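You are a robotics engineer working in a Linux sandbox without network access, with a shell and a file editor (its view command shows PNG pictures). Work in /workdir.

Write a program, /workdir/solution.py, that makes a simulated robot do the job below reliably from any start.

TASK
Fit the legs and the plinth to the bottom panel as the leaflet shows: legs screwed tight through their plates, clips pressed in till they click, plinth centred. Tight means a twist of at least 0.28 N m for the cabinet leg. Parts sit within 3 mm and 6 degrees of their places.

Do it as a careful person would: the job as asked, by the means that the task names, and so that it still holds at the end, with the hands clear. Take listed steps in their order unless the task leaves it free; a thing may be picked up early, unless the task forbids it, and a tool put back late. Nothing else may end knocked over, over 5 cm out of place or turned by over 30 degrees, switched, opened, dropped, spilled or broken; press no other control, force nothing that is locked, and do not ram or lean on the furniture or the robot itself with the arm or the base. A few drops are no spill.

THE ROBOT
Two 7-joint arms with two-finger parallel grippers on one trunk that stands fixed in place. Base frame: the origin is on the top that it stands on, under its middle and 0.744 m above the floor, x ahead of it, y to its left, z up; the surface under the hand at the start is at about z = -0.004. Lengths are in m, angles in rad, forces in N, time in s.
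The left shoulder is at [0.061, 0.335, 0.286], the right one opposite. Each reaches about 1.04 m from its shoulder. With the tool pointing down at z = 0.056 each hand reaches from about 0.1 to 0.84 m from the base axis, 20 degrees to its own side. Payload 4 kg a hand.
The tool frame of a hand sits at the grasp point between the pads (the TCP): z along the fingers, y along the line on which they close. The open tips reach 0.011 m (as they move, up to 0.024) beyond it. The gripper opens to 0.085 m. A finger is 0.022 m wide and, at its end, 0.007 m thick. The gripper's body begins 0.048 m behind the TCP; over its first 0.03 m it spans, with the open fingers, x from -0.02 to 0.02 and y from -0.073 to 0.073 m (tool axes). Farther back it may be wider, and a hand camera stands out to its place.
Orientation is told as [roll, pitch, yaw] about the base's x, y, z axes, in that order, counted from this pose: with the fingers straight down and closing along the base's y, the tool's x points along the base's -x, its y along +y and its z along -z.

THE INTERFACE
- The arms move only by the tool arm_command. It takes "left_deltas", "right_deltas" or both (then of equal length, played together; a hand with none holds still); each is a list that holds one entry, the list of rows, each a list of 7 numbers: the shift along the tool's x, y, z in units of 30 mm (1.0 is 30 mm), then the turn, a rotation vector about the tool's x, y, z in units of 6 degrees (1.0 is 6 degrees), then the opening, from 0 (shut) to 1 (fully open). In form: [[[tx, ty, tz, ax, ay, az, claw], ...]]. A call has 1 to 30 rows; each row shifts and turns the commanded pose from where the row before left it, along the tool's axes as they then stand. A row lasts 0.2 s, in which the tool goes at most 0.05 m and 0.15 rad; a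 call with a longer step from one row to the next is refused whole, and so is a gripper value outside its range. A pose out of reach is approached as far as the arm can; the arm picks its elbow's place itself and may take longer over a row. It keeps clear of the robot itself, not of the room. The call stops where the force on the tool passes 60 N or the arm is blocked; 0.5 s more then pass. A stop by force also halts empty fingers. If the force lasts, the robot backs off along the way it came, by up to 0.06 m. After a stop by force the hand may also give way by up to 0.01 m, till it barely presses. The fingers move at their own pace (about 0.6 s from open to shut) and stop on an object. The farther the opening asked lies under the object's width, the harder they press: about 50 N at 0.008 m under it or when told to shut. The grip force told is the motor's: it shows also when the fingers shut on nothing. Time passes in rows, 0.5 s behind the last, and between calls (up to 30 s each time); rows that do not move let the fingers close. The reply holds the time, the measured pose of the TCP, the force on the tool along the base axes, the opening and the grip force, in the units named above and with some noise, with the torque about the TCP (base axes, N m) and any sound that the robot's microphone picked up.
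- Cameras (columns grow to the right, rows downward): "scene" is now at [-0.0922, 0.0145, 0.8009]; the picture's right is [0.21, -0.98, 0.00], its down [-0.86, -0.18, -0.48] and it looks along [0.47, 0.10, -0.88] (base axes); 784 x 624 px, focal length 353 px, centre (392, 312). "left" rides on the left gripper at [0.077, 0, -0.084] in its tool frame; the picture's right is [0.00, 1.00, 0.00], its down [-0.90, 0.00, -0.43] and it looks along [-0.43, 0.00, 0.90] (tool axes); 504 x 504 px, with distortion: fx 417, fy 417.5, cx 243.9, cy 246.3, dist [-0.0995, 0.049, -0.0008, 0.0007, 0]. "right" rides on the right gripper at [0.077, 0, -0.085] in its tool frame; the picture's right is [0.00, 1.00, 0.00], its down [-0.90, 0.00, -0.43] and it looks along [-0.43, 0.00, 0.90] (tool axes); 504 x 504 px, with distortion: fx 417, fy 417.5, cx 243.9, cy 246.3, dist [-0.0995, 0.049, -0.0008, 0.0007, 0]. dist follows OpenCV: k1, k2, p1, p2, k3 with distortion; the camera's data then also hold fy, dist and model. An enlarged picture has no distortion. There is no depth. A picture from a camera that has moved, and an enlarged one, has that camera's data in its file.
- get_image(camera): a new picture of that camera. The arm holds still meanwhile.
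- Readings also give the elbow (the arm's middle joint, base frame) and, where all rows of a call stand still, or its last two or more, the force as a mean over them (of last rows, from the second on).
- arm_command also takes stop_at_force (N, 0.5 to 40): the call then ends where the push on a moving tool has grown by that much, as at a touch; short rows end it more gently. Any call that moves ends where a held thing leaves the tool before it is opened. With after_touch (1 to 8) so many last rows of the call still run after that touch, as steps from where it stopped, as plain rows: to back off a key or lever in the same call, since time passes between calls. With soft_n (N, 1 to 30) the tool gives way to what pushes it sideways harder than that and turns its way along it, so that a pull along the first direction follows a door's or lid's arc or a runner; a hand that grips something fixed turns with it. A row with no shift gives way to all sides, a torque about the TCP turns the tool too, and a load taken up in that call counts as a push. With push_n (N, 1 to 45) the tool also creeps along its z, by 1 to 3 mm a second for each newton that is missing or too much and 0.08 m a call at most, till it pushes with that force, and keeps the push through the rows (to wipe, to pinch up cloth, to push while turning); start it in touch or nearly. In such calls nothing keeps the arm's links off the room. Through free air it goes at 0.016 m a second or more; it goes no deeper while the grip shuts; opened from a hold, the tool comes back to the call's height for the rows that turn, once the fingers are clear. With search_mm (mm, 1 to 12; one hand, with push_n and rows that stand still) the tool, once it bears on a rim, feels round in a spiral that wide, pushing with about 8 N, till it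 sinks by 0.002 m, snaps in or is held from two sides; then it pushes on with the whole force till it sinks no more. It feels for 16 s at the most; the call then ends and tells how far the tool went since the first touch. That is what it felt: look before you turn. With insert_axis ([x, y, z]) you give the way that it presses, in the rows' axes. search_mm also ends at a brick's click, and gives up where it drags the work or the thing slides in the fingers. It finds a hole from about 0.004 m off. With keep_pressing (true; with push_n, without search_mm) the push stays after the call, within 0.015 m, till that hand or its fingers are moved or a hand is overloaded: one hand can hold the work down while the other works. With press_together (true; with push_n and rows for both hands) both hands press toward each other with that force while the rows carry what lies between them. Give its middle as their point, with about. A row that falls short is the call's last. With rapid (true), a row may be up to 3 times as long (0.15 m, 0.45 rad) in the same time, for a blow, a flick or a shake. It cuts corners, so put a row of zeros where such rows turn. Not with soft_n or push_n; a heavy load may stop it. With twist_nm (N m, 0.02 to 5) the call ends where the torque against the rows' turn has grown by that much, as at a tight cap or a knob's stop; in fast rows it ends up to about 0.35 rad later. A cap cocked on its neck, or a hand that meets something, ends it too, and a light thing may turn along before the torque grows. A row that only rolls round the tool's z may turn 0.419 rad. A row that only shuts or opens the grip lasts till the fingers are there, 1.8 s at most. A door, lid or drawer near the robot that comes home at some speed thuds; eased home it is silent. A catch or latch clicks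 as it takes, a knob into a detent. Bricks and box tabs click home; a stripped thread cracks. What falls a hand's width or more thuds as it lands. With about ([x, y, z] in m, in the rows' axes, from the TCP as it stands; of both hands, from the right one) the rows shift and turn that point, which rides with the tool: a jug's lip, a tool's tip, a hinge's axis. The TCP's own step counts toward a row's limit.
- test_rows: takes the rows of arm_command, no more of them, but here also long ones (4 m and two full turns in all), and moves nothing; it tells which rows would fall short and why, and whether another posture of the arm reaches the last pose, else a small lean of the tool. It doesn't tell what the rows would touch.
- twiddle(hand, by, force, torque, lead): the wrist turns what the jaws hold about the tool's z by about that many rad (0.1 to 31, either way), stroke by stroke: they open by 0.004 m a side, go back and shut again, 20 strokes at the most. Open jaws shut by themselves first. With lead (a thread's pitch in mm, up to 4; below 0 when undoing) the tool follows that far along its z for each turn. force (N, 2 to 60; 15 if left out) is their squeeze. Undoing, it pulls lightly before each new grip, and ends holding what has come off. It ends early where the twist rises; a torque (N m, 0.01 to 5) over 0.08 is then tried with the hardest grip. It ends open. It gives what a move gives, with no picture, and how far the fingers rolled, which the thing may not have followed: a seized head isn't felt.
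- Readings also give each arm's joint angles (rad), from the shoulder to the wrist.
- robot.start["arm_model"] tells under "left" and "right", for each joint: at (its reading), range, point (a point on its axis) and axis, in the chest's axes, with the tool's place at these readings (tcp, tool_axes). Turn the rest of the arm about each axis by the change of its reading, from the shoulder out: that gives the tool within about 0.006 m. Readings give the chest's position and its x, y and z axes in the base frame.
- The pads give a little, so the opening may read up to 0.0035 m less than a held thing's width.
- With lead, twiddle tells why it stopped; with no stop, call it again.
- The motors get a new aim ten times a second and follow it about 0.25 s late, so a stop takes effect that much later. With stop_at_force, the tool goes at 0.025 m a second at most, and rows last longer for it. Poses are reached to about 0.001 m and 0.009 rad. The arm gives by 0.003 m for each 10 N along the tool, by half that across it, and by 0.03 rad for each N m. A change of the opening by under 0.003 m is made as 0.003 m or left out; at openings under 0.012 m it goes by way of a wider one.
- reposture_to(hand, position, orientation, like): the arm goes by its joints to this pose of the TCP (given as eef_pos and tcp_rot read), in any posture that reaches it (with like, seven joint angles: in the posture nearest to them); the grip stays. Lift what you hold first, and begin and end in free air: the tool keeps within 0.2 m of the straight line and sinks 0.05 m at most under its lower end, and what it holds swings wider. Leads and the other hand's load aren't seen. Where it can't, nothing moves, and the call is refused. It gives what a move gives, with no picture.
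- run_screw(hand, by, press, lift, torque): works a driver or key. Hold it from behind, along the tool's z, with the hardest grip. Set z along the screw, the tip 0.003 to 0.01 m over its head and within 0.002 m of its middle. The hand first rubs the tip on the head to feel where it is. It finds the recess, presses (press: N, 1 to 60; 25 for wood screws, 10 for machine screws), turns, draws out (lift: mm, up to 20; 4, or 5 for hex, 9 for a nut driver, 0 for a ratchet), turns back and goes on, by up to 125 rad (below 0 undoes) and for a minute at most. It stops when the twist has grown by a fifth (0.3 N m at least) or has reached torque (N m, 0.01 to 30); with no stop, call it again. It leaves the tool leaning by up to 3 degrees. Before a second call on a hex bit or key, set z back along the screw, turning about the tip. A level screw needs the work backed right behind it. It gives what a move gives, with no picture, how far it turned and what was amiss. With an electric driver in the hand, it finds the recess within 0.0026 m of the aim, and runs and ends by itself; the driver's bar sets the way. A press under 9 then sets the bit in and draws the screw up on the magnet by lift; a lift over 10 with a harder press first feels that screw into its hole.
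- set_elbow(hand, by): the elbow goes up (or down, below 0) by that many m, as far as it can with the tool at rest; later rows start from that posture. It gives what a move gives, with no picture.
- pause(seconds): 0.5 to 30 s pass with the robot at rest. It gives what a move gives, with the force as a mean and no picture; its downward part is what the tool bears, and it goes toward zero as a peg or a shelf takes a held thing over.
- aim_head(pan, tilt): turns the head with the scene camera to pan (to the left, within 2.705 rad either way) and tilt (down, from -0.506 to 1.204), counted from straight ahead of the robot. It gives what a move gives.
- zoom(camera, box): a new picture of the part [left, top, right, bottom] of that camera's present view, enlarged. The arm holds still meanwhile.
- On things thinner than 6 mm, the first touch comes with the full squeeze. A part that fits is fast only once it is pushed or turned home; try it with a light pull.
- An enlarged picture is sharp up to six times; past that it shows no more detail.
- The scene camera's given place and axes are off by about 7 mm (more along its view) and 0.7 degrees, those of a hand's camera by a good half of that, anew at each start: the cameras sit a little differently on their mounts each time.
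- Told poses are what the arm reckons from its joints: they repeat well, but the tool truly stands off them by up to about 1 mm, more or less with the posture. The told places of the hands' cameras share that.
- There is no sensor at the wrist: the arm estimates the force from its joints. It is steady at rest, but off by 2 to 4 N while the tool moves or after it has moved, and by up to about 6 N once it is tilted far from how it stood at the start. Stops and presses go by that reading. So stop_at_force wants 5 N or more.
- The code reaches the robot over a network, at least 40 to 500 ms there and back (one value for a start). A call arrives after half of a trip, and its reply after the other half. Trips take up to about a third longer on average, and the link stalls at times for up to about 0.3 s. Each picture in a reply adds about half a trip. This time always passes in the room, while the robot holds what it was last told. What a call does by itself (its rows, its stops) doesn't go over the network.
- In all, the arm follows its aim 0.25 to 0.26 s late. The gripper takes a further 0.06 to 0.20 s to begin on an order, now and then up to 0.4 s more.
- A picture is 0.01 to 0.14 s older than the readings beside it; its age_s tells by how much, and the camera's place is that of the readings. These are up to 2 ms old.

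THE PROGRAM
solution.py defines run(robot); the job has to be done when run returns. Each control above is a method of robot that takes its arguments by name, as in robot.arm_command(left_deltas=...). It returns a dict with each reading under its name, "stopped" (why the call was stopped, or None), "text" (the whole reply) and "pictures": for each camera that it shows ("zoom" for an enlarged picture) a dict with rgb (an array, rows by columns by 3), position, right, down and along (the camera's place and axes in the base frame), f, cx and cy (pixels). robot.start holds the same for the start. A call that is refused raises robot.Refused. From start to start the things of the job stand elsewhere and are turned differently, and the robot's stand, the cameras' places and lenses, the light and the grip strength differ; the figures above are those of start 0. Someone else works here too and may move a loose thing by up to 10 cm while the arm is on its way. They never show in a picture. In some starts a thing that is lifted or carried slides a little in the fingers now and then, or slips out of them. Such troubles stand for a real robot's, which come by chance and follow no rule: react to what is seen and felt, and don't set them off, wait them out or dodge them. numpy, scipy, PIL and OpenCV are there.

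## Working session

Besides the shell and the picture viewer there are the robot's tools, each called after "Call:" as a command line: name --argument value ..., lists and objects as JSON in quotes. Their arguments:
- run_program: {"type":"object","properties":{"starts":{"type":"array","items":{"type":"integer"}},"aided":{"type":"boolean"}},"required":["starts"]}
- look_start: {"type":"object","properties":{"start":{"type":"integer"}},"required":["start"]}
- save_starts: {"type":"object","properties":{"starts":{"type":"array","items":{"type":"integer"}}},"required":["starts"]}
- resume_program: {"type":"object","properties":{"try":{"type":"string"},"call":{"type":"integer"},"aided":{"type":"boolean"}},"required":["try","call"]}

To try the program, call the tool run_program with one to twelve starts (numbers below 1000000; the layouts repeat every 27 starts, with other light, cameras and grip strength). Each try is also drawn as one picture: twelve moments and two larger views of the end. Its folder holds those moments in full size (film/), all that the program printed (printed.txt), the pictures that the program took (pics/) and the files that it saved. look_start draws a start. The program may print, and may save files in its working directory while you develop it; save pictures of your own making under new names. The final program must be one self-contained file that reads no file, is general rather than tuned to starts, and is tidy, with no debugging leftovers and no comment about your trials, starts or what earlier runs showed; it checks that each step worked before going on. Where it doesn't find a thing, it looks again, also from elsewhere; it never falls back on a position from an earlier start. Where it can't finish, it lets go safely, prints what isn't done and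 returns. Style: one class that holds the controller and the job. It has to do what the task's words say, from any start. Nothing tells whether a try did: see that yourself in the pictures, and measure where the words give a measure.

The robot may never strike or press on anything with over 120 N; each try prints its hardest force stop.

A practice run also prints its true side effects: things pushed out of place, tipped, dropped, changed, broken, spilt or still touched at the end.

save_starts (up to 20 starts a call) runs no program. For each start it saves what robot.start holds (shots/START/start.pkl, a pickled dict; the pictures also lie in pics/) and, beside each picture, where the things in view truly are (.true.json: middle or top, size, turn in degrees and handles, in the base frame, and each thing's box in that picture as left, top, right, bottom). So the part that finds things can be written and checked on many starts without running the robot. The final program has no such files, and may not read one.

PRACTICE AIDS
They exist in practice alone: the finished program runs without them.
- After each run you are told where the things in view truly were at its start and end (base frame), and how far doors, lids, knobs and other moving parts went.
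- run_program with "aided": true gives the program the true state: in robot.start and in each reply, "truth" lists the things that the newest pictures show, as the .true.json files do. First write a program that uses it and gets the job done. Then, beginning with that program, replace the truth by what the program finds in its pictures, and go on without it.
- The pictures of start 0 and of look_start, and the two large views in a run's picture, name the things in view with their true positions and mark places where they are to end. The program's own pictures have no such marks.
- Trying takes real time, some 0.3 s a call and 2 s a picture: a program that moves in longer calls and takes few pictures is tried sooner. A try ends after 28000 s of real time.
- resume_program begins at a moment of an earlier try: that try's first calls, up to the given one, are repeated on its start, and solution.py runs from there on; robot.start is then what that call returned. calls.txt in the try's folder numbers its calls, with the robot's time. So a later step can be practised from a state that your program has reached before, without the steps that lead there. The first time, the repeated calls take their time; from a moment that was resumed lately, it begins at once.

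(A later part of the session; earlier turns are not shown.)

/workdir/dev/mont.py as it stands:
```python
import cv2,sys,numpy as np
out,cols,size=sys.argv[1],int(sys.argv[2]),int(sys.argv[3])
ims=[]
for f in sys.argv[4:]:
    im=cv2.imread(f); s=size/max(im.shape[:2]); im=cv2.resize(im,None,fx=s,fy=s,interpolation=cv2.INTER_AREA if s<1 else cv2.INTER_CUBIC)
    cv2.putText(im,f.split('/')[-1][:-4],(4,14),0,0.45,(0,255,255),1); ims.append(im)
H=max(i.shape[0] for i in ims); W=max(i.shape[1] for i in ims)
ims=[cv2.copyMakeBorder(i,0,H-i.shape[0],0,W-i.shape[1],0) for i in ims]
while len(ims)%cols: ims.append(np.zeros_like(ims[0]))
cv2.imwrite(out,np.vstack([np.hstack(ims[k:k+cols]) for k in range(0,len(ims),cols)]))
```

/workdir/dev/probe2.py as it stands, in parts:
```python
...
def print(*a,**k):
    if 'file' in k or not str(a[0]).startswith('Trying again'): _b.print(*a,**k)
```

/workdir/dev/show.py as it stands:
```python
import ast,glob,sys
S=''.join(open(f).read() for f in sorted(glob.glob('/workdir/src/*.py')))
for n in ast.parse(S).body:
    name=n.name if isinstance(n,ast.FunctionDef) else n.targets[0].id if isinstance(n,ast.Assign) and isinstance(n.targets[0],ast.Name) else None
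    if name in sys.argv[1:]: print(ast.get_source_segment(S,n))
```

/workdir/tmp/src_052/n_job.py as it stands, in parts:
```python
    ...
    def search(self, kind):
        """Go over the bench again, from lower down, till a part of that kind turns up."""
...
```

View /workdir/tmp/a.png

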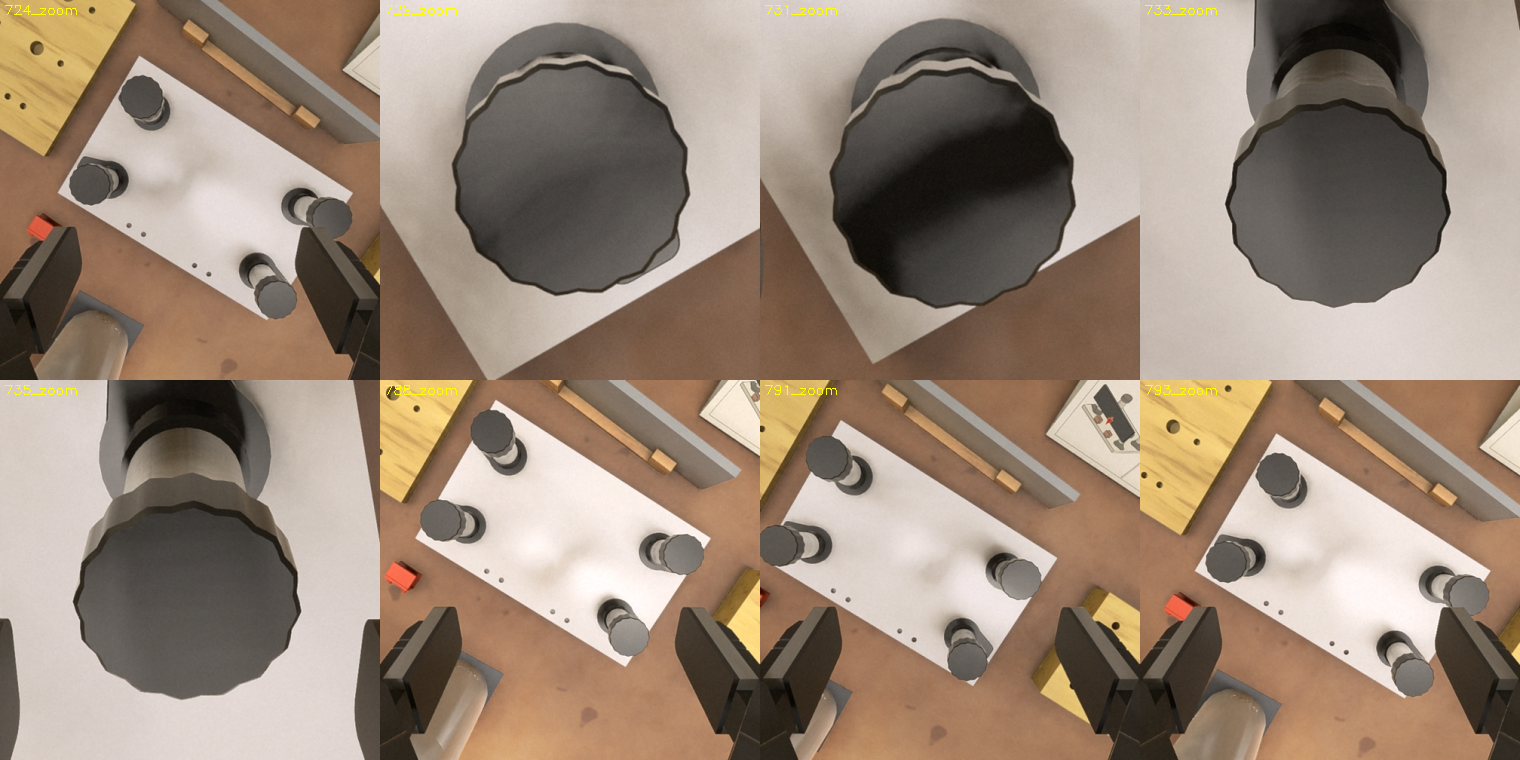

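```bash
cd /workdir && cat dev/t91.py | head -40; python3 - <<'EOF'
import glob,re,numpy as np
out=[];early=[]
for f in sorted(glob.glob('/workdir/runs/0[45]*/trace.txt')):
    L=[l for l in open(f) if l.startswith(('stroke','> tighten'))]
    prev=None
    for l in L+['> tighten']:
        if l.startswith('>'):
            if prev: out.append((prev[0],prev[1],prev[2],f.split('/')[-2]))
            prev=None
        else:
            w=l.split(); prev=float(w[1]),float(w[2]),float(w[3])
            if prev[0]<18 and prev[1]>0.05: early.append((f.split('/')[-2],l[:110].strip()))
a=np.array([o[:3] for o in out]); print(len(a)); print(np.percentile(a[:,0],[0,1,2,5,10,25,50,75,90,95,99,100]).round(2))
print(sorted(out)[:12])
print(len(early)); print(*early[:25],sep='\n')
EOF
cat > solution.py <<'EOF'
import numpy as np
def run(robot):
    s=robot.start
    def pr(t,s): print(t,*[s[h+k] for h in('left','right') for k in('_eef_pos','_force','_wrist_torque','_opening')],s.get('stopped'))
    pr('start',s); print(s['left_joint angles'],s['left_tcp_rot'],s['right_joint angles'],s['right_tcp_rot'])
    h='left' if s['left_opening']>s['right_opening'] else 'right'
    def go(rows,**k): return robot.arm_command(**{h+'_deltas':[rows]},**k)
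    pr('grip',go([[0,0,0,0,0,0,0]]))
    for i in range(8): pr('turn',go([[0,0,0.003,0,0,1.33,0]]*2))
    pr('open',go([[0,0,0,0,0,0,0.65]]))
    for i in range(3): pr('free',go([[0,0,0,0,0,0.24,0.65]]))
EOF
```

```text
"true turn of each leg (relative to the panel) between its insertion and the end"
exec(open('/workdir/dev/lib.py').read())
import re
for run in sys.argv[1:]:
    run=os.path.basename(run); first={}; last={}; y0=None
    for d in records(run):
        tr=d['truth'] or []; P=[t for t in tr if t['name']=='bottom panel']
        if not P: continue
        P=P[0]; T=shift(P['centre'])@turn(Z,np.radians(P['yaw']))
        for t in tr:
            if t['name']!='cabinet leg': continue
            c=place_of(inverse(T),t['centre'])
            if length(np.abs(c[:2])-[.112,.05])<.003 and .042<c[2]<.05:
                k=tuple(np.sign(c[:2]))
                if c[2]>.0465: first[k]=t['yaw']-P['yaw']
                last[k]=t['yaw']-P['yaw']
    print(run,'past 3 turns (deg):',[round((first[k]-last[k]+180)%360-180) for k in first],re.findall(r'with ([\d.]+) N m',open(f'/workdir/runs/{run}/printed.txt').read()))
251
[18.29 18.73 18.88 19.09 19.14 19.25 19.38 19.45 19.6  19.8  20.17 20.9 ]
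[(18.29293045023531, 0.94, 0.9, '047_start111'), (18.54694347000398, 0.84, 0.78, '043_start85'), (18.584934495994904, 0.94, 0.9, '047_start109'), (18.873284536012843, 0.81, 8.0, '052_start153'), (18.87896676321437, 0.98, 0.89, '044_start82'), (18.880335963601237, 0.92, 0.91, '045_start124'), (18.909451086042473, 0.91, 0.89, '044_start106'), (18.911903189938414, 0.98, 0.92, '047_start115'), (18.98643809585697, 0.85, 4.0, '051_start146'), (18.997432439266863, 0.93, 0.89, '045_start126'), (19.026432985908915, 0.87, 6.0, '052_start146'), (19.082885452774587, 0.99, 0.91, '045_start132')]
2
('042_start88', 'stroke 11.986907927364154 0.40 0.63 [0.33 0.37 0.41 0.36 0.41 0.51] -0.11 [-0.3  0.2 -0.3] [ 0.7 -3.   0.7] [-')
('050_start137', 'stroke 17.607751708313746 0.17 0.00 [0.   0.18 0.14 0.19 0.19 0.25 0.24 0.16] -0.11 [ 0.4 -3.2 -0.1] [-1.7 -0.')
```

Call:
resume_program --try "054_start166" --call 694

```text
start 166: the program ran to its end; ended at 1323 s after 13 calls; force stops 0; side effects: none; picture: runs/060_start166/film.png
truly, at the start (base frame, m): bottom panel middle [0.317, 0.309, 0.008], turned -90.0 degrees; leg plate middle [0.652, 0.375, 0.014], turned -8.0 degrees; leg plate middle [0.632, 0.607, 0.014], turned -137.0 degrees; leg plate middle [0.161, 0.581, 0.014], turned 159.0 degrees; leg plate middle [0.279, 0.758, 0.014], turned 176.0 degrees; plinth board middle [0.482, 0.328, 0.044], turned -96.0 degrees; cabinet leg middle [0.389, 0.119, 0.022], turned -11.0 degrees; cabinet leg middle [0.457, 0.046, 0.017], turned -117.0 degrees; cabinet leg middle [0.086, 0.166, 0.017], turned 153.0 degrees; cabinet leg middle [0.159, 0.053, 0.017], turned -27.0 degrees; plinth clip middle [0.167, 0.461, 0.009], turned 85.0 degrees; plinth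 clip middle [0.374, 0.733, 0.009], turned 172.0 degrees; leg holder middle [0.326, 0.001, 0.02], turned -93.0 degrees; leaflet middle [0.626, 0.018, 0.132], turned -93.0 degrees; plate holder middle [0.368, 0.6, 0.007], turned -93.0 degrees; plinth rest middle [0.482, 0.328, 0.013], turned -96.0 degrees
truly, at the end (base frame, m): bottom panel middle [0.316, 0.303, 0.008], turned -92.0 degrees; leg plate middle [0.361, 0.18, 0.022], turned -93.0 degrees; leg plate middle [0.261, 0.184, 0.022], turned -93.0 degrees; leg plate middle [0.372, 0.423, 0.022], turned 88.0 degrees; leg plate middle [0.271, 0.427, 0.022], turned 88.0 degrees; plinth board middle [0.482, 0.328, 0.044], turned -96.0 degrees; cabinet leg middle [0.261, 0.194, 0.052], turned 129.0 degrees; cabinet leg middle [0.371, 0.413, 0.054], turned -6.0 degrees; cabinet leg middle [0.361, 0.189, 0.052], turned -101.0 degrees; cabinet leg middle [0.271, 0.418, 0.052], turned -114.0 degrees; plinth clip middle [0.167, 0.461, 0.009], turned 85.0 degrees; plinth clip middle [0.374, 0.733, 0.009], turned 172.0 degrees; plinth rest middle [0.482, 0.328, 0.013], turned -96.0 degrees; plate holder middle [0.368, 0.6, 0.007], turned -93.0 degrees; leg holder middle [0.326, 0.001, 0.02], turned -93.0 degrees; leaflet middle [0.626, 0.018, 0.132], turned -93.0 degrees
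start [0.3702, 0.4132, 0.1081] [0.1, 0.7, -0.8] [-0.31, -0.23, -0.14] 0.0557 [0.2603, 0.1903, 0.1067] [1.2, -0.1, 0.7] [0.01, 0.36, 0.1] 0.0445 None
[-0.002, 0.365, 0.337, 2.206, -0.211, 0.599, -1.983] [0.0, 0.0, -0.667] [1.241, 0.613, 0.003, 1.792, 0.175, 0.398, -0.374] [-0.009, 0.351, -2.128]
grip [0.3705, 0.4135, 0.1081] [0.2, 0.1, -0.7] [-0.23, -0.25, -0.16] 0.0419 [0.2603, 0.1903, 0.1068] [1.3, -0.2, 0.6] [0.04, 0.34, 0.11] 0.0445 None
turn [0.3707, 0.4137, 0.1081] [-0.6, -0.3, -0.1] [-0.01, -0.26, -0.08] 0.0419 [0.2603, 0.1903, 0.1068] [1.3, -0.1, 0.6] [0.02, 0.35, 0.12] 0.0445 None
turn [0.3712, 0.4139, 0.1081] [1.1, 1.8, 1.3] [-0.14, -0.18, -0.08] 0.0419 [0.2603, 0.1903, 0.1068] [1.2, -0.2, 0.5] [0.02, 0.33, 0.1] 0.0445 None
turn [0.3714, 0.414, 0.1081] [1.8, 1.5, 2.2] [-0.12, -0.21, -0.06] 0.0419 [0.2603, 0.1903, 0.1068] [1.2, -0.1, 0.5] [0.02, 0.33, 0.11] 0.0445 None
turn [0.3717, 0.4139, 0.108] [1.5, 2.5, 1.6] [-0.31, 0.0, 0.1] 0.0419 [0.2603, 0.1903, 0.1068] [1.2, -0.2, 0.7] [0.02, 0.34, 0.11] 0.0445 None
turn [0.3721, 0.4141, 0.1079] [0.3, 1.9, 2.4] [-0.08, -0.18, 0.18] 0.0419 [0.2603, 0.1903, 0.1068] [1.2, -0.2, 0.5] [0.02, 0.35, 0.12] 0.0445 None
turn [0.372, 0.414, 0.1079] [0.2, 2.0, 1.5] [-0.21, -0.33, 0.08] 0.0419 [0.2603, 0.1903, 0.1068] [1.2, -0.1, 0.6] [-0.01, 0.33, 0.12] 0.0445 None
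turn [0.3719, 0.4138, 0.1078] [3.1, 2.0, 0.8] [-0.49, -0.09, 0.04] 0.0419 [0.2603, 0.1903, 0.1068] [1.3, -0.2, 0.6] [0.02, 0.33, 0.11] 0.0445 None
turn [0.3718, 0.4136, 0.1078] [1.3, 0.1, 4.3] [-0.53, 0.0, -0.09] 0.0419 [0.2603, 0.1903, 0.1068] [1.2, -0.2, 0.6] [0.02, 0.32, 0.12] 0.0445 None
open [0.3718, 0.4133, 0.1075] [0.7, 0.7, -1.2] [-0.46, 0.05, -0.12] 0.0557 [0.2603, 0.1903, 0.1068] [1.2, -0.2, 0.6] [0.03, 0.33, 0.13] 0.0445 None
free [0.371, 0.4131, 0.1064] [0.3, 1.2, -0.8] [-0.46, -0.02, -0.01] 0.0557 [0.2603, 0.1903, 0.1068] [1.3, -0.3, 0.7] [0.04, 0.35, 0.12] 0.0445 None
free [0.371, 0.413, 0.1063] [-0.2, 1.1, -0.9] [-0.47, -0.11, 0.08] 0.0557 [0.2603, 0.1903, 0.1068] [1.1, -0.2, 0.6] [0.03, 0.32, 0.12] 0.0445 None
free [0.3709, 0.4129, 0.1062] [0.0, 1.6, -0.8] [-0.48, -0.05, 0.11] 0.0557 [0.2603, 0.1903, 0.1068] [1.2, -0.3, 0.6] [0.04, 0.33, 0.13] 0.0445 None
```

```bash
cd /workdir && cat > dev/t93.py <<'EOF'
import glob,re,sys,numpy as np
fin=[];free=[];mid=[]
def T(l): return float(re.search(r' T \[([^\]]+)\]',l).group(1).replace(',',' ').split()[2])
for f in sorted(glob.glob('/workdir/runs/%s*/trace.txt'%sys.argv[1])):
    L=[l for l in open(f) if l.startswith(('stroke','> ','FAIL')) or l.lstrip().startswith('#')]
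    for i,l in enumerate(L):
        if l.startswith('stroke') and i+1<len(L) and '#' in L[i+1]:
            w=l.split(); d=T(L[i-1])-T(L[i+1])
            nxt=next((x for x in L[i+1:] if x.startswith(('stroke','> ','FAIL'))),'> ')
            rec=(round(d,2),round(float(w[1]),2),float(w[2]),float(w[3]),f.split('/')[-2],L[i+1].split()[0])
            (fin if nxt.startswith('> ') else free if float(w[1])<18 else mid).append(rec)
q=[0,.1,1,2,5,10,25,50,75,90,95,99,99.9,100]
for n,a in(('final',fin),('free',free),('mid',mid)): print(n,len(a),np.percentile([x[0] for x in a],q).round(2))
print(*sorted(fin)[:22],sep='\n'); print(); print(*sorted(free)[-6:],sep='\n')
EOF
python3 dev/t93.py '0[45]'
```

```text
final 248 [0.29 0.3  0.45 0.54 0.6  0.72 0.89 1.06 1.27 1.41 1.49 1.63 1.74 1.75]
free 1864 [-0.28 -0.26 -0.17 -0.14 -0.1  -0.07 -0.02  0.02  0.04  0.08  0.12  0.19
  0.31  0.33]
mid 195 [-0.24 -0.23 -0.08  0.05  0.25  0.31  0.5   0.7   0.9   1.07  1.16  1.27
  1.43  1.46]
(0.29, 19.66, 0.68, 14.0, '052_start151', '#447')
(0.32, 19.58, 0.64, 17.0, '052_start151', '#541')
(0.42, 19.47, 0.76, 8.0, '052_start151', '#742')
(0.48, 19.77, 0.57, 21.0, '050_start138', '#741')
(0.5, 19.37, 0.96, 0.89, '044_start89', '#435')
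(0.54, 19.21, 0.82, 7.0, '051_start141', '#373')
(0.54, 19.34, 0.74, 10.0, '050_start114', '#414')
(0.55, 19.43, 0.74, 10.0, '050_start140', '#735')
(0.56, 19.18, 0.78, 7.0, '052_start150', '#638')
(0.56, 19.68, 0.67, 14.0, '050_start122', '#438')
(0.57, 19.58, 0.6, 19.0, '050_start122', '#728')
(0.59, 19.0, 0.93, 0.89, '045_start126', '#647')
(0.6, 19.41, 0.72, 11.0, '052_start152', '#503')
(0.6, 20.57, 0.72, 0.71, '049_start122', '#1230')
(0.64, 19.51, 0.92, 0.89, '046_start91', '#581')
(0.64, 19.81, 0.62, 18.0, '050_start138', '#639')
(0.65, 20.14, 0.54, 25.0, '050_start138', '#534')
(0.67, 19.09, 0.81, 0.78, '042_start95', '#584')
(0.68, 19.36, 0.85, 0.77, '043_start108', '#602')
(0.69, 19.4, 0.76, 12.0, '052_start150', '#477')
(0.69, 19.4, 0.78, 9.0, '051_start146', '#783')
(0.69, 19.8, 0.59, 20.0, '050_start138', '#430')

(0.25, 7.22, 0.0, 0.0, '052_start148', '#468')
(0.28, 17.63, 0.0, 0.8, '042_start101', '#671')
(0.29, 4.8, 0.0, 0.8, '042_start101', '#369')
(0.31, 9.62, 0.0, 0.95, '049_start129', '#543')
(0.33, 7.2, 0.0, 0.8, '042_start101', '#374')
(0.33, 9.61, 0.0, 0.0, '050_start136', '#582')
```

```bash
cd /workdir && python3 - <<'EOF'
import re
L=open('/workdir/runs/052_start151/trace.txt').read().split('\n')
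def nums(l,k): return re.search(r' %s \[([^\]]+)\]'%k,l).group(1)
for l in L:
    m=re.match(r'\s+#(\d+) ',l)
    if m and (418<=int(m.group(1))<=449): print(m.group(1),'F',nums(l,'F'),'T',nums(l,'T'),re.search(r' w (\S+ \S+)',l).group(1),'STOP' if 'STOP' in l else '')
EOF
OMP_NUM_THREADS=1 python3 dev/t91.py runs/052_start15[0-3] runs/050_start138 runs/050_start122 runs/052_start148
```

```text
418 F 0.0, -2.2, -1.7 T 0.39, 0.26, -0.04 0.0552 0.1 
419 F -0.3, -2.0, -1.3 T 0.36, 0.1, -0.12 0.042 35.8 
420 F 1.1, 0.1, -0.3 T -0.05, 0.33, 0.08 0.042 35.7 
421 F -1.0, -0.4, -0.9 T 0.29, -0.32, -0.14 0.0412 34.7 STOP
422 F -0.5, -0.1, 0.6 T 0.18, 0.41, 0.11 0.0412 34.1 
423 F 0.5, -1.3, -2.1 T 0.19, 0.09, 0.45 0.0412 34.4 
424 F 0.7, -1.6, -0.2 T 0.2, 0.17, 0.69 0.0412 34.4 
425 F 0.0, -1.5, -1.2 T 0.18, 0.16, 0.06 0.056 0.0 
426 F -1.1, -1.7, -2.0 T 0.29, -0.11, -0.1 0.056 0.0 
427 F 0.1, -1.4, 0.8 T -0.11, -0.15, 0.01 0.0412 35.8 
428 F -2.5, -1.5, -0.8 T 0.0, -0.26, -0.28 0.0412 36.1 STOP
429 F -1.1, -1.4, -0.5 T -0.06, -0.37, 0.0 0.0412 35.5 
430 F -1.0, -2.2, 0.6 T 0.41, -0.01, 0.43 0.0412 35.9 
431 F 0.5, -1.8, -1.0 T 0.25, 0.13, 0.68 0.0412 35.9 
432 F 0.8, -3.0, -1.9 T 0.43, 0.05, 0.57 0.0416 35.6 
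433 F 2.1, -3.0, -0.4 T 0.42, 0.01, 0.74 0.0416 36.0 
434 F 0.3, -2.5, -0.6 T -0.12, -0.28, 0.62 0.0416 36.2 
435 F 2.1, -2.2, -1.4 T 0.2, -0.02, 0.62 0.0416 35.4 
436 F 2.1, -3.6, -0.9 T 0.39, 0.18, 0.46 0.0416 34.8 
437 F 1.2, -0.2, -1.0 T 0.12, -0.07, 0.49 0.042 36.0 
438 F 2.4, -3.4, -0.2 T 0.15, 0.12, 0.44 0.042 36.2 
439 F 0.9, -1.9, -0.5 T 0.15, 0.17, 0.48 0.042 35.8 
440 F -0.4, -1.9, 0.0 T 0.11, 0.1, 0.45 0.042 35.7 
441 F 2.4, -2.9, -0.8 T 0.04, 0.16, 0.35 0.042 36.3 
442 F 1.5, -2.9, -1.1 T 0.08, -0.06, 0.49 0.042 35.5 
443 F 1.4, -4.9, -1.7 T 0.49, 0.11, 0.43 0.0416 35.8 
444 F 1.2, -2.0, -0.8 T 0.23, 0.04, 0.21 0.0416 36.0 
445 F -0.6, -1.3, -1.4 T 0.23, -0.03, 0.31 0.0416 35.9 
446 F 0.1, -1.9, -0.3 T 0.33, -0.03, 0.33 0.0412 36.1 
447 F -0.4, -1.5, -0.9 T 0.31, -0.17, 0.04 0.056 0.0 
448 F -0.9, -1.1, 0.0 T 0.15, -0.04, -0.05 0.056 0.0 
449 F -0.5, -1.6, -1.5 T 0.38, -0.03, 0.07 0.056 0.0 
052_start150 past 3 turns (deg): [12, 13, 13, 12] ['0.76', '0.76', '0.78', '0.79']
052_start151 past 3 turns (deg): [14, 16, 15, 14] ['0.68', '0.64', '0.53', '0.76']
052_start152 past 3 turns (deg): [12, 14, 10, 12] ['0.78', '0.72', '0.84', '0.70']
052_start153 past 3 turns (deg): [20, 27, 0, 27] ['0.82', '0.86', '0.81', '0.86']
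050_start138 past 3 turns (deg): [12, 22, 12, 12] ['0.59', '0.54', '0.62', '0.57']
050_start122 past 3 turns (deg): [17, 12, 13, 18] ['0.67', '0.69', '0.72', '0.60']
052_start148 past 3 turns (deg): [19, 25, 25, 10] ['0.82', '0.73', '0.79', '0.81']
```

```bash
cd /workdir && P=runs/054_start161/pics; python3 dev/mont.py tmp/a.png 5 360 $(ls $P/*_zoom.png | sort -V | sed -n '148p;150p;152p;159p;166p;173p;176p;182p;185p;188p;197p;199p;201p;213p;222p')
```

```text
(no output)
```

View /workdir/tmp/a.png

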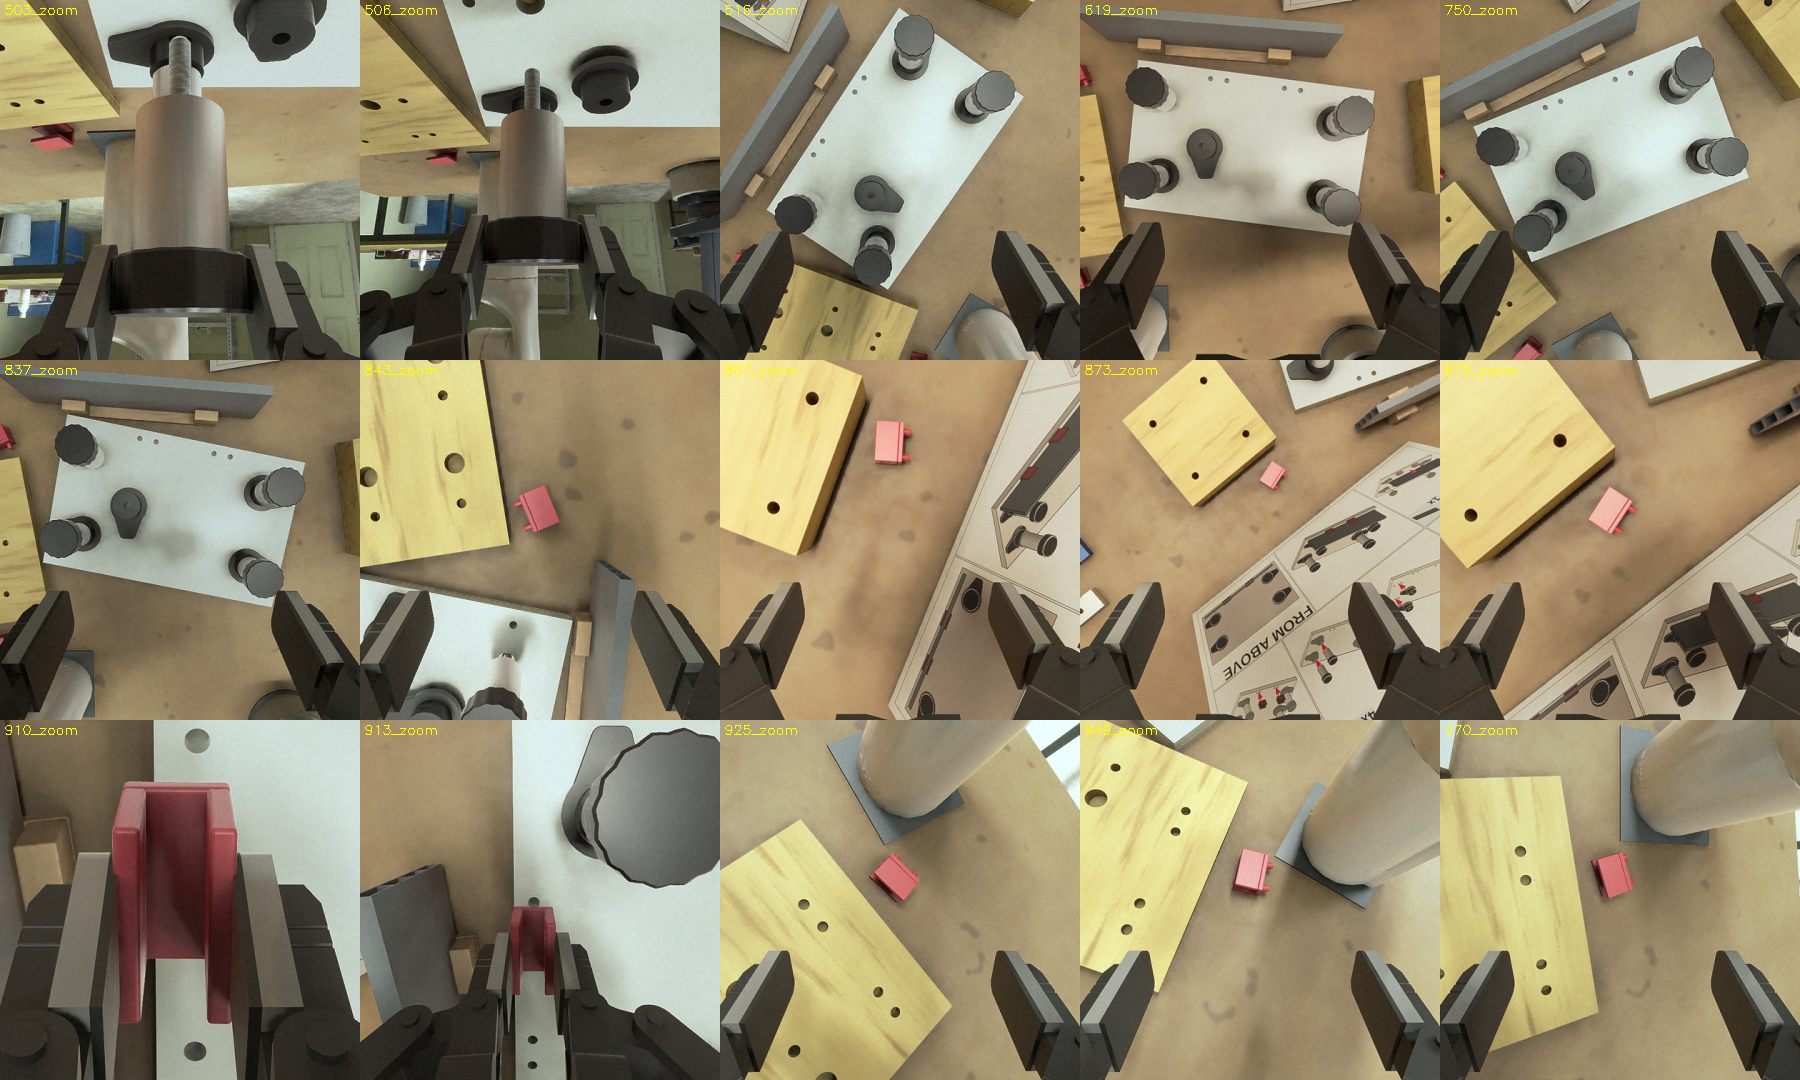

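```bash
cd /workdir && python3 dev/show.py make_thing && cat dev/sub.py && cat src/g_grasps.py | sed -n 1,75p
```

```text
def make_thing(kind, pose, merit=1.0, share=1.0):
    """A thing on the bench. Once it is put in, seat is its pose in the panel's frame; once it holds, it is fast."""
    return SimpleNamespace(kind=kind, pose=pose, share=share, merit=merit, seat=None, fast=False,
                           tries=0, turned=0.0, twist=0.0, resisted=0, pushes=0)
def sub(f,a,b,n=1):
    f=f if f.startswith('/') else '/workdir/src/'+f
    s=open(f).read(); assert s.count(a)>=1,(f,a); assert n==0 or s.count(a)==n,(s.count(a),a); open(f,'w').write(s.replace(a,b))
def redef(f,name,new):
    "replace a whole def (top-level or method) by new text"
    import re
    f=f if f.startswith('/') else '/workdir/src/'+f
    L=open(f).read().split('\n')
    i=[k for k,l in enumerate(L) if re.match(r'\s*def '+name+r'\(',l)]; assert len(i)==1,(name,i); i=i[0]
    ind=len(L[i])-len(L[i].lstrip()); j=i+1
    while j<len(L) and (not L[j].strip() or len(L[j])-len(L[j].lstrip())>ind): j+=1
    while not L[j-1].strip(): j-=1
    new=new.strip('\n')
    if not new:
        while j<len(L) and not L[j].strip(): j+=1
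    open(f,'w').write('\n'.join(L[:i]+(new.split('\n') if new else [])+L[j:]))


# ---------------------------------------------------------------- grasps and seats

def make_grasps(rows):
    """Grasps from rows of: point gripped (mm), the jaws' turn, the tilt about them, width, cost, good for seating."""
    points, jaws, tilt, width, cost, final = map(np.array, zip(*rows))
    back = (0.009 - finger_reach(width * 1e-3))[:, None] * Z
    poses = shift(points * 1e-3) @ turn(np.radians(jaws)) @ turn(Y, np.radians(tilt)) @ FINGERS_DOWN @ shift(back)
    return SimpleNamespace(pose=poses, width=width * 1e-3, cost=cost, final=final)


# A positive tilt leans the hand so that its camera is on top.
GRASPS = {
    "plate": make_grasps(
        [((0, 0, 13.3 + 4 * np.cos(np.radians(tilt)) + 6 * abs(np.sin(np.radians(tilt)))), bearing * Z, tilt, 34,
          abs(tilt - 10) / 60 + 0.8 * max(np.cos(np.radians(bearing)) + 0.3, 0), -30 <= tilt <= 60)
         for bearing in range(0, 360, 15) for tilt in (-80, -30, -15, 0, 15, 30, 45, 60, 80)]
        + [((0, 0, 3), bearing * Z, tilt, 48, 1.5, False)
           for bearing in (-40, 0, 40, 140, 180, 220) for tilt in range(90, 271, 30)]),
    "leg": make_grasps(
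        [((0, 0, 57), 0 * Z, tilt, 41.4, abs(tilt + 35) / 100, -50 <= tilt <= -10) for tilt in range(-130, 131, 10)]
        + [((0, 0, 22), 0 * Z, tilt, 30, 1.5, False) for tilt in (-120, -90, -60, 60, 90, 120, 140)]
        + [((0, 0, -14), 0 * Z, tilt, 7.8, 2.5, False) for tilt in (-120, -90, 90, 120, 140)]
        + [((0, -14.5, 32), 90 * X, 0, 64, 3, False), ((0, 14.5, 32), -90 * X, 0, 64, 3, False)]),
    "clip": make_grasps(
        [(place_of(turn(Z, np.radians(bearing)) @ turn(Y, np.radians(tilt)), out * Z) + 12 * Z, bearing * Z,
          tilt, width, out / 10 + 0.5 * (tilt < 0), -45 <= tilt <= 65)
         for bearing, width in ((90, 34), (0, 19)) for tilt in range(-180, 180, 10) for out in (3, 6.5, 10)]
        + [(place_of(turn(X, np.radians(roll)) @ turn(Y, np.radians(tilt)), 3 * Z) + 8.5 * Z, roll * X,
            tilt, 31, 2, False)
           for roll in (-90, 90) for tilt in range(-90, 90, 15)]),
    "plinth": make_grasps(
        [((x, 0, 60), 0 * Z, tilt, 10, abs(x) / 60 + abs(tilt) / 40, True)
         for x in (-60, -30, 0, 30, 60) for tilt in (-30, -15, 0, 15, 30, 45)]
        + [((x, -out - tilt / 8, 38), 90 * X, tilt, 76, out / 3 + abs(x) / 60, False)
           for x in range(-120, 121, 30) for tilt in (0, 20) for out in (6, 9)]),
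}
LEG_HOLDS = make_grasps([((0, 0, 57), 0 * Z, tilt, 41.4, abs(tilt) / 100, True) for tilt in range(-70, 71, 10)])
TWISTS = make_grasps([((0, 0, 52), 0 * Z, tilt, 41.4, abs(tilt) / 12, True) for tilt in (0, -10, 10, -20, 20, 30)])
CLIP_HOLDS = make_grasps([((0, 0, 17), bearing * Z, tilt, width, abs(tilt) / 30 + bearing / 90, True)
                          for bearing, width in ((0, 19), (90, 34)) for tilt in range(-40, 61, 10)])
PRESSES = make_grasps([((0, 0, 40.5 + abs(tilt) / 6), bearing * Z, tilt, 0,
                        abs(bearing - 90) / 60 + abs(tilt) / 8, True)
                       for bearing in (45, 70, 90, 110, 135) for tilt in (0, -8, 8, -16, 16, 24)])
# How a part may be approached: the play beside each finger, the hand's turn out of line, and the added cost.
APPROACHES = ([(0.007, 0 * X, 0), (0.0025, 0 * X, 1)]
              + [(0.005, vector, 6) for vector in grid(0.26, 0, 0.26, step=0.25) if vector.any()])
SAME_WAYS = {"plate": turn(Z, [0]), "leg": turn(Z, np.arange(24) * np.pi / 12),
             "clip": turn(Z, [0, np.pi]), "plinth": turn(Z, [0, np.pi])}
SEATS = {"plate": shift(SOCKETS) @ turn(Z, np.pi * (SOCKETS[:, 0] < 0)), "leg": shift(SOCKETS + 0.02 * Z),
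         "clip": shift(CLIP_SEATS), "plinth": shift([CLIP_SEATS.mean(0) + 0.004 * Z])}
# How far a part goes into its seat, and how far it stands out, as a rule and at most, before it is made fast.
DEPTH = {"plate": 0.008, "leg": 0.032, "clip": 0.007, "plinth": 0.02}
PROUD = {"plate": 0.0, "leg": 0.004, "clip": 0.001, "plinth": 0.0}
PROUDEST = {"plate": 0.0032, "leg": 0.007, "clip": 0.0038, "plinth": 0.008}
# The offsets from its seat at which a part is tried, one after the other.
AROUND = shift(lathe([(0.0015, 0), (0.003, 0)], sides=6))
MISSES = {"plate": [*turn(Z, [0, 0, 0.05, -0.05]), *AROUND[:6]], "leg": [*turn(Z, [0, 0]), *AROUND],
          "clip": [*turn(Z, [0, 0]), *AROUND], "plinth": shift(np.outer([0, 1, -1, 2, -2, 3, -3, 4, -4], 0.0007 * Y))}


def lifted(tools, height):
    """The tool poses, raised along the way up between the jaws."""
    jaws = tools[..., :3, 1]
    return shift(height * unit(Z - jaws * jaws[..., 2:])) @ tools


def askew(grasps, vector):
    """The grasps, turned about the middle between the pads; a light part comes round as the fingers shut."""
    pads = shift(np.outer(finger_reach(grasps.width) - 0.009, Z))
    return SimpleNamespace(**{**vars(grasps), "pose": grasps.pose @ pads @ turn(vector) @ inverse(pads)})


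def rolled_level(pose):
```

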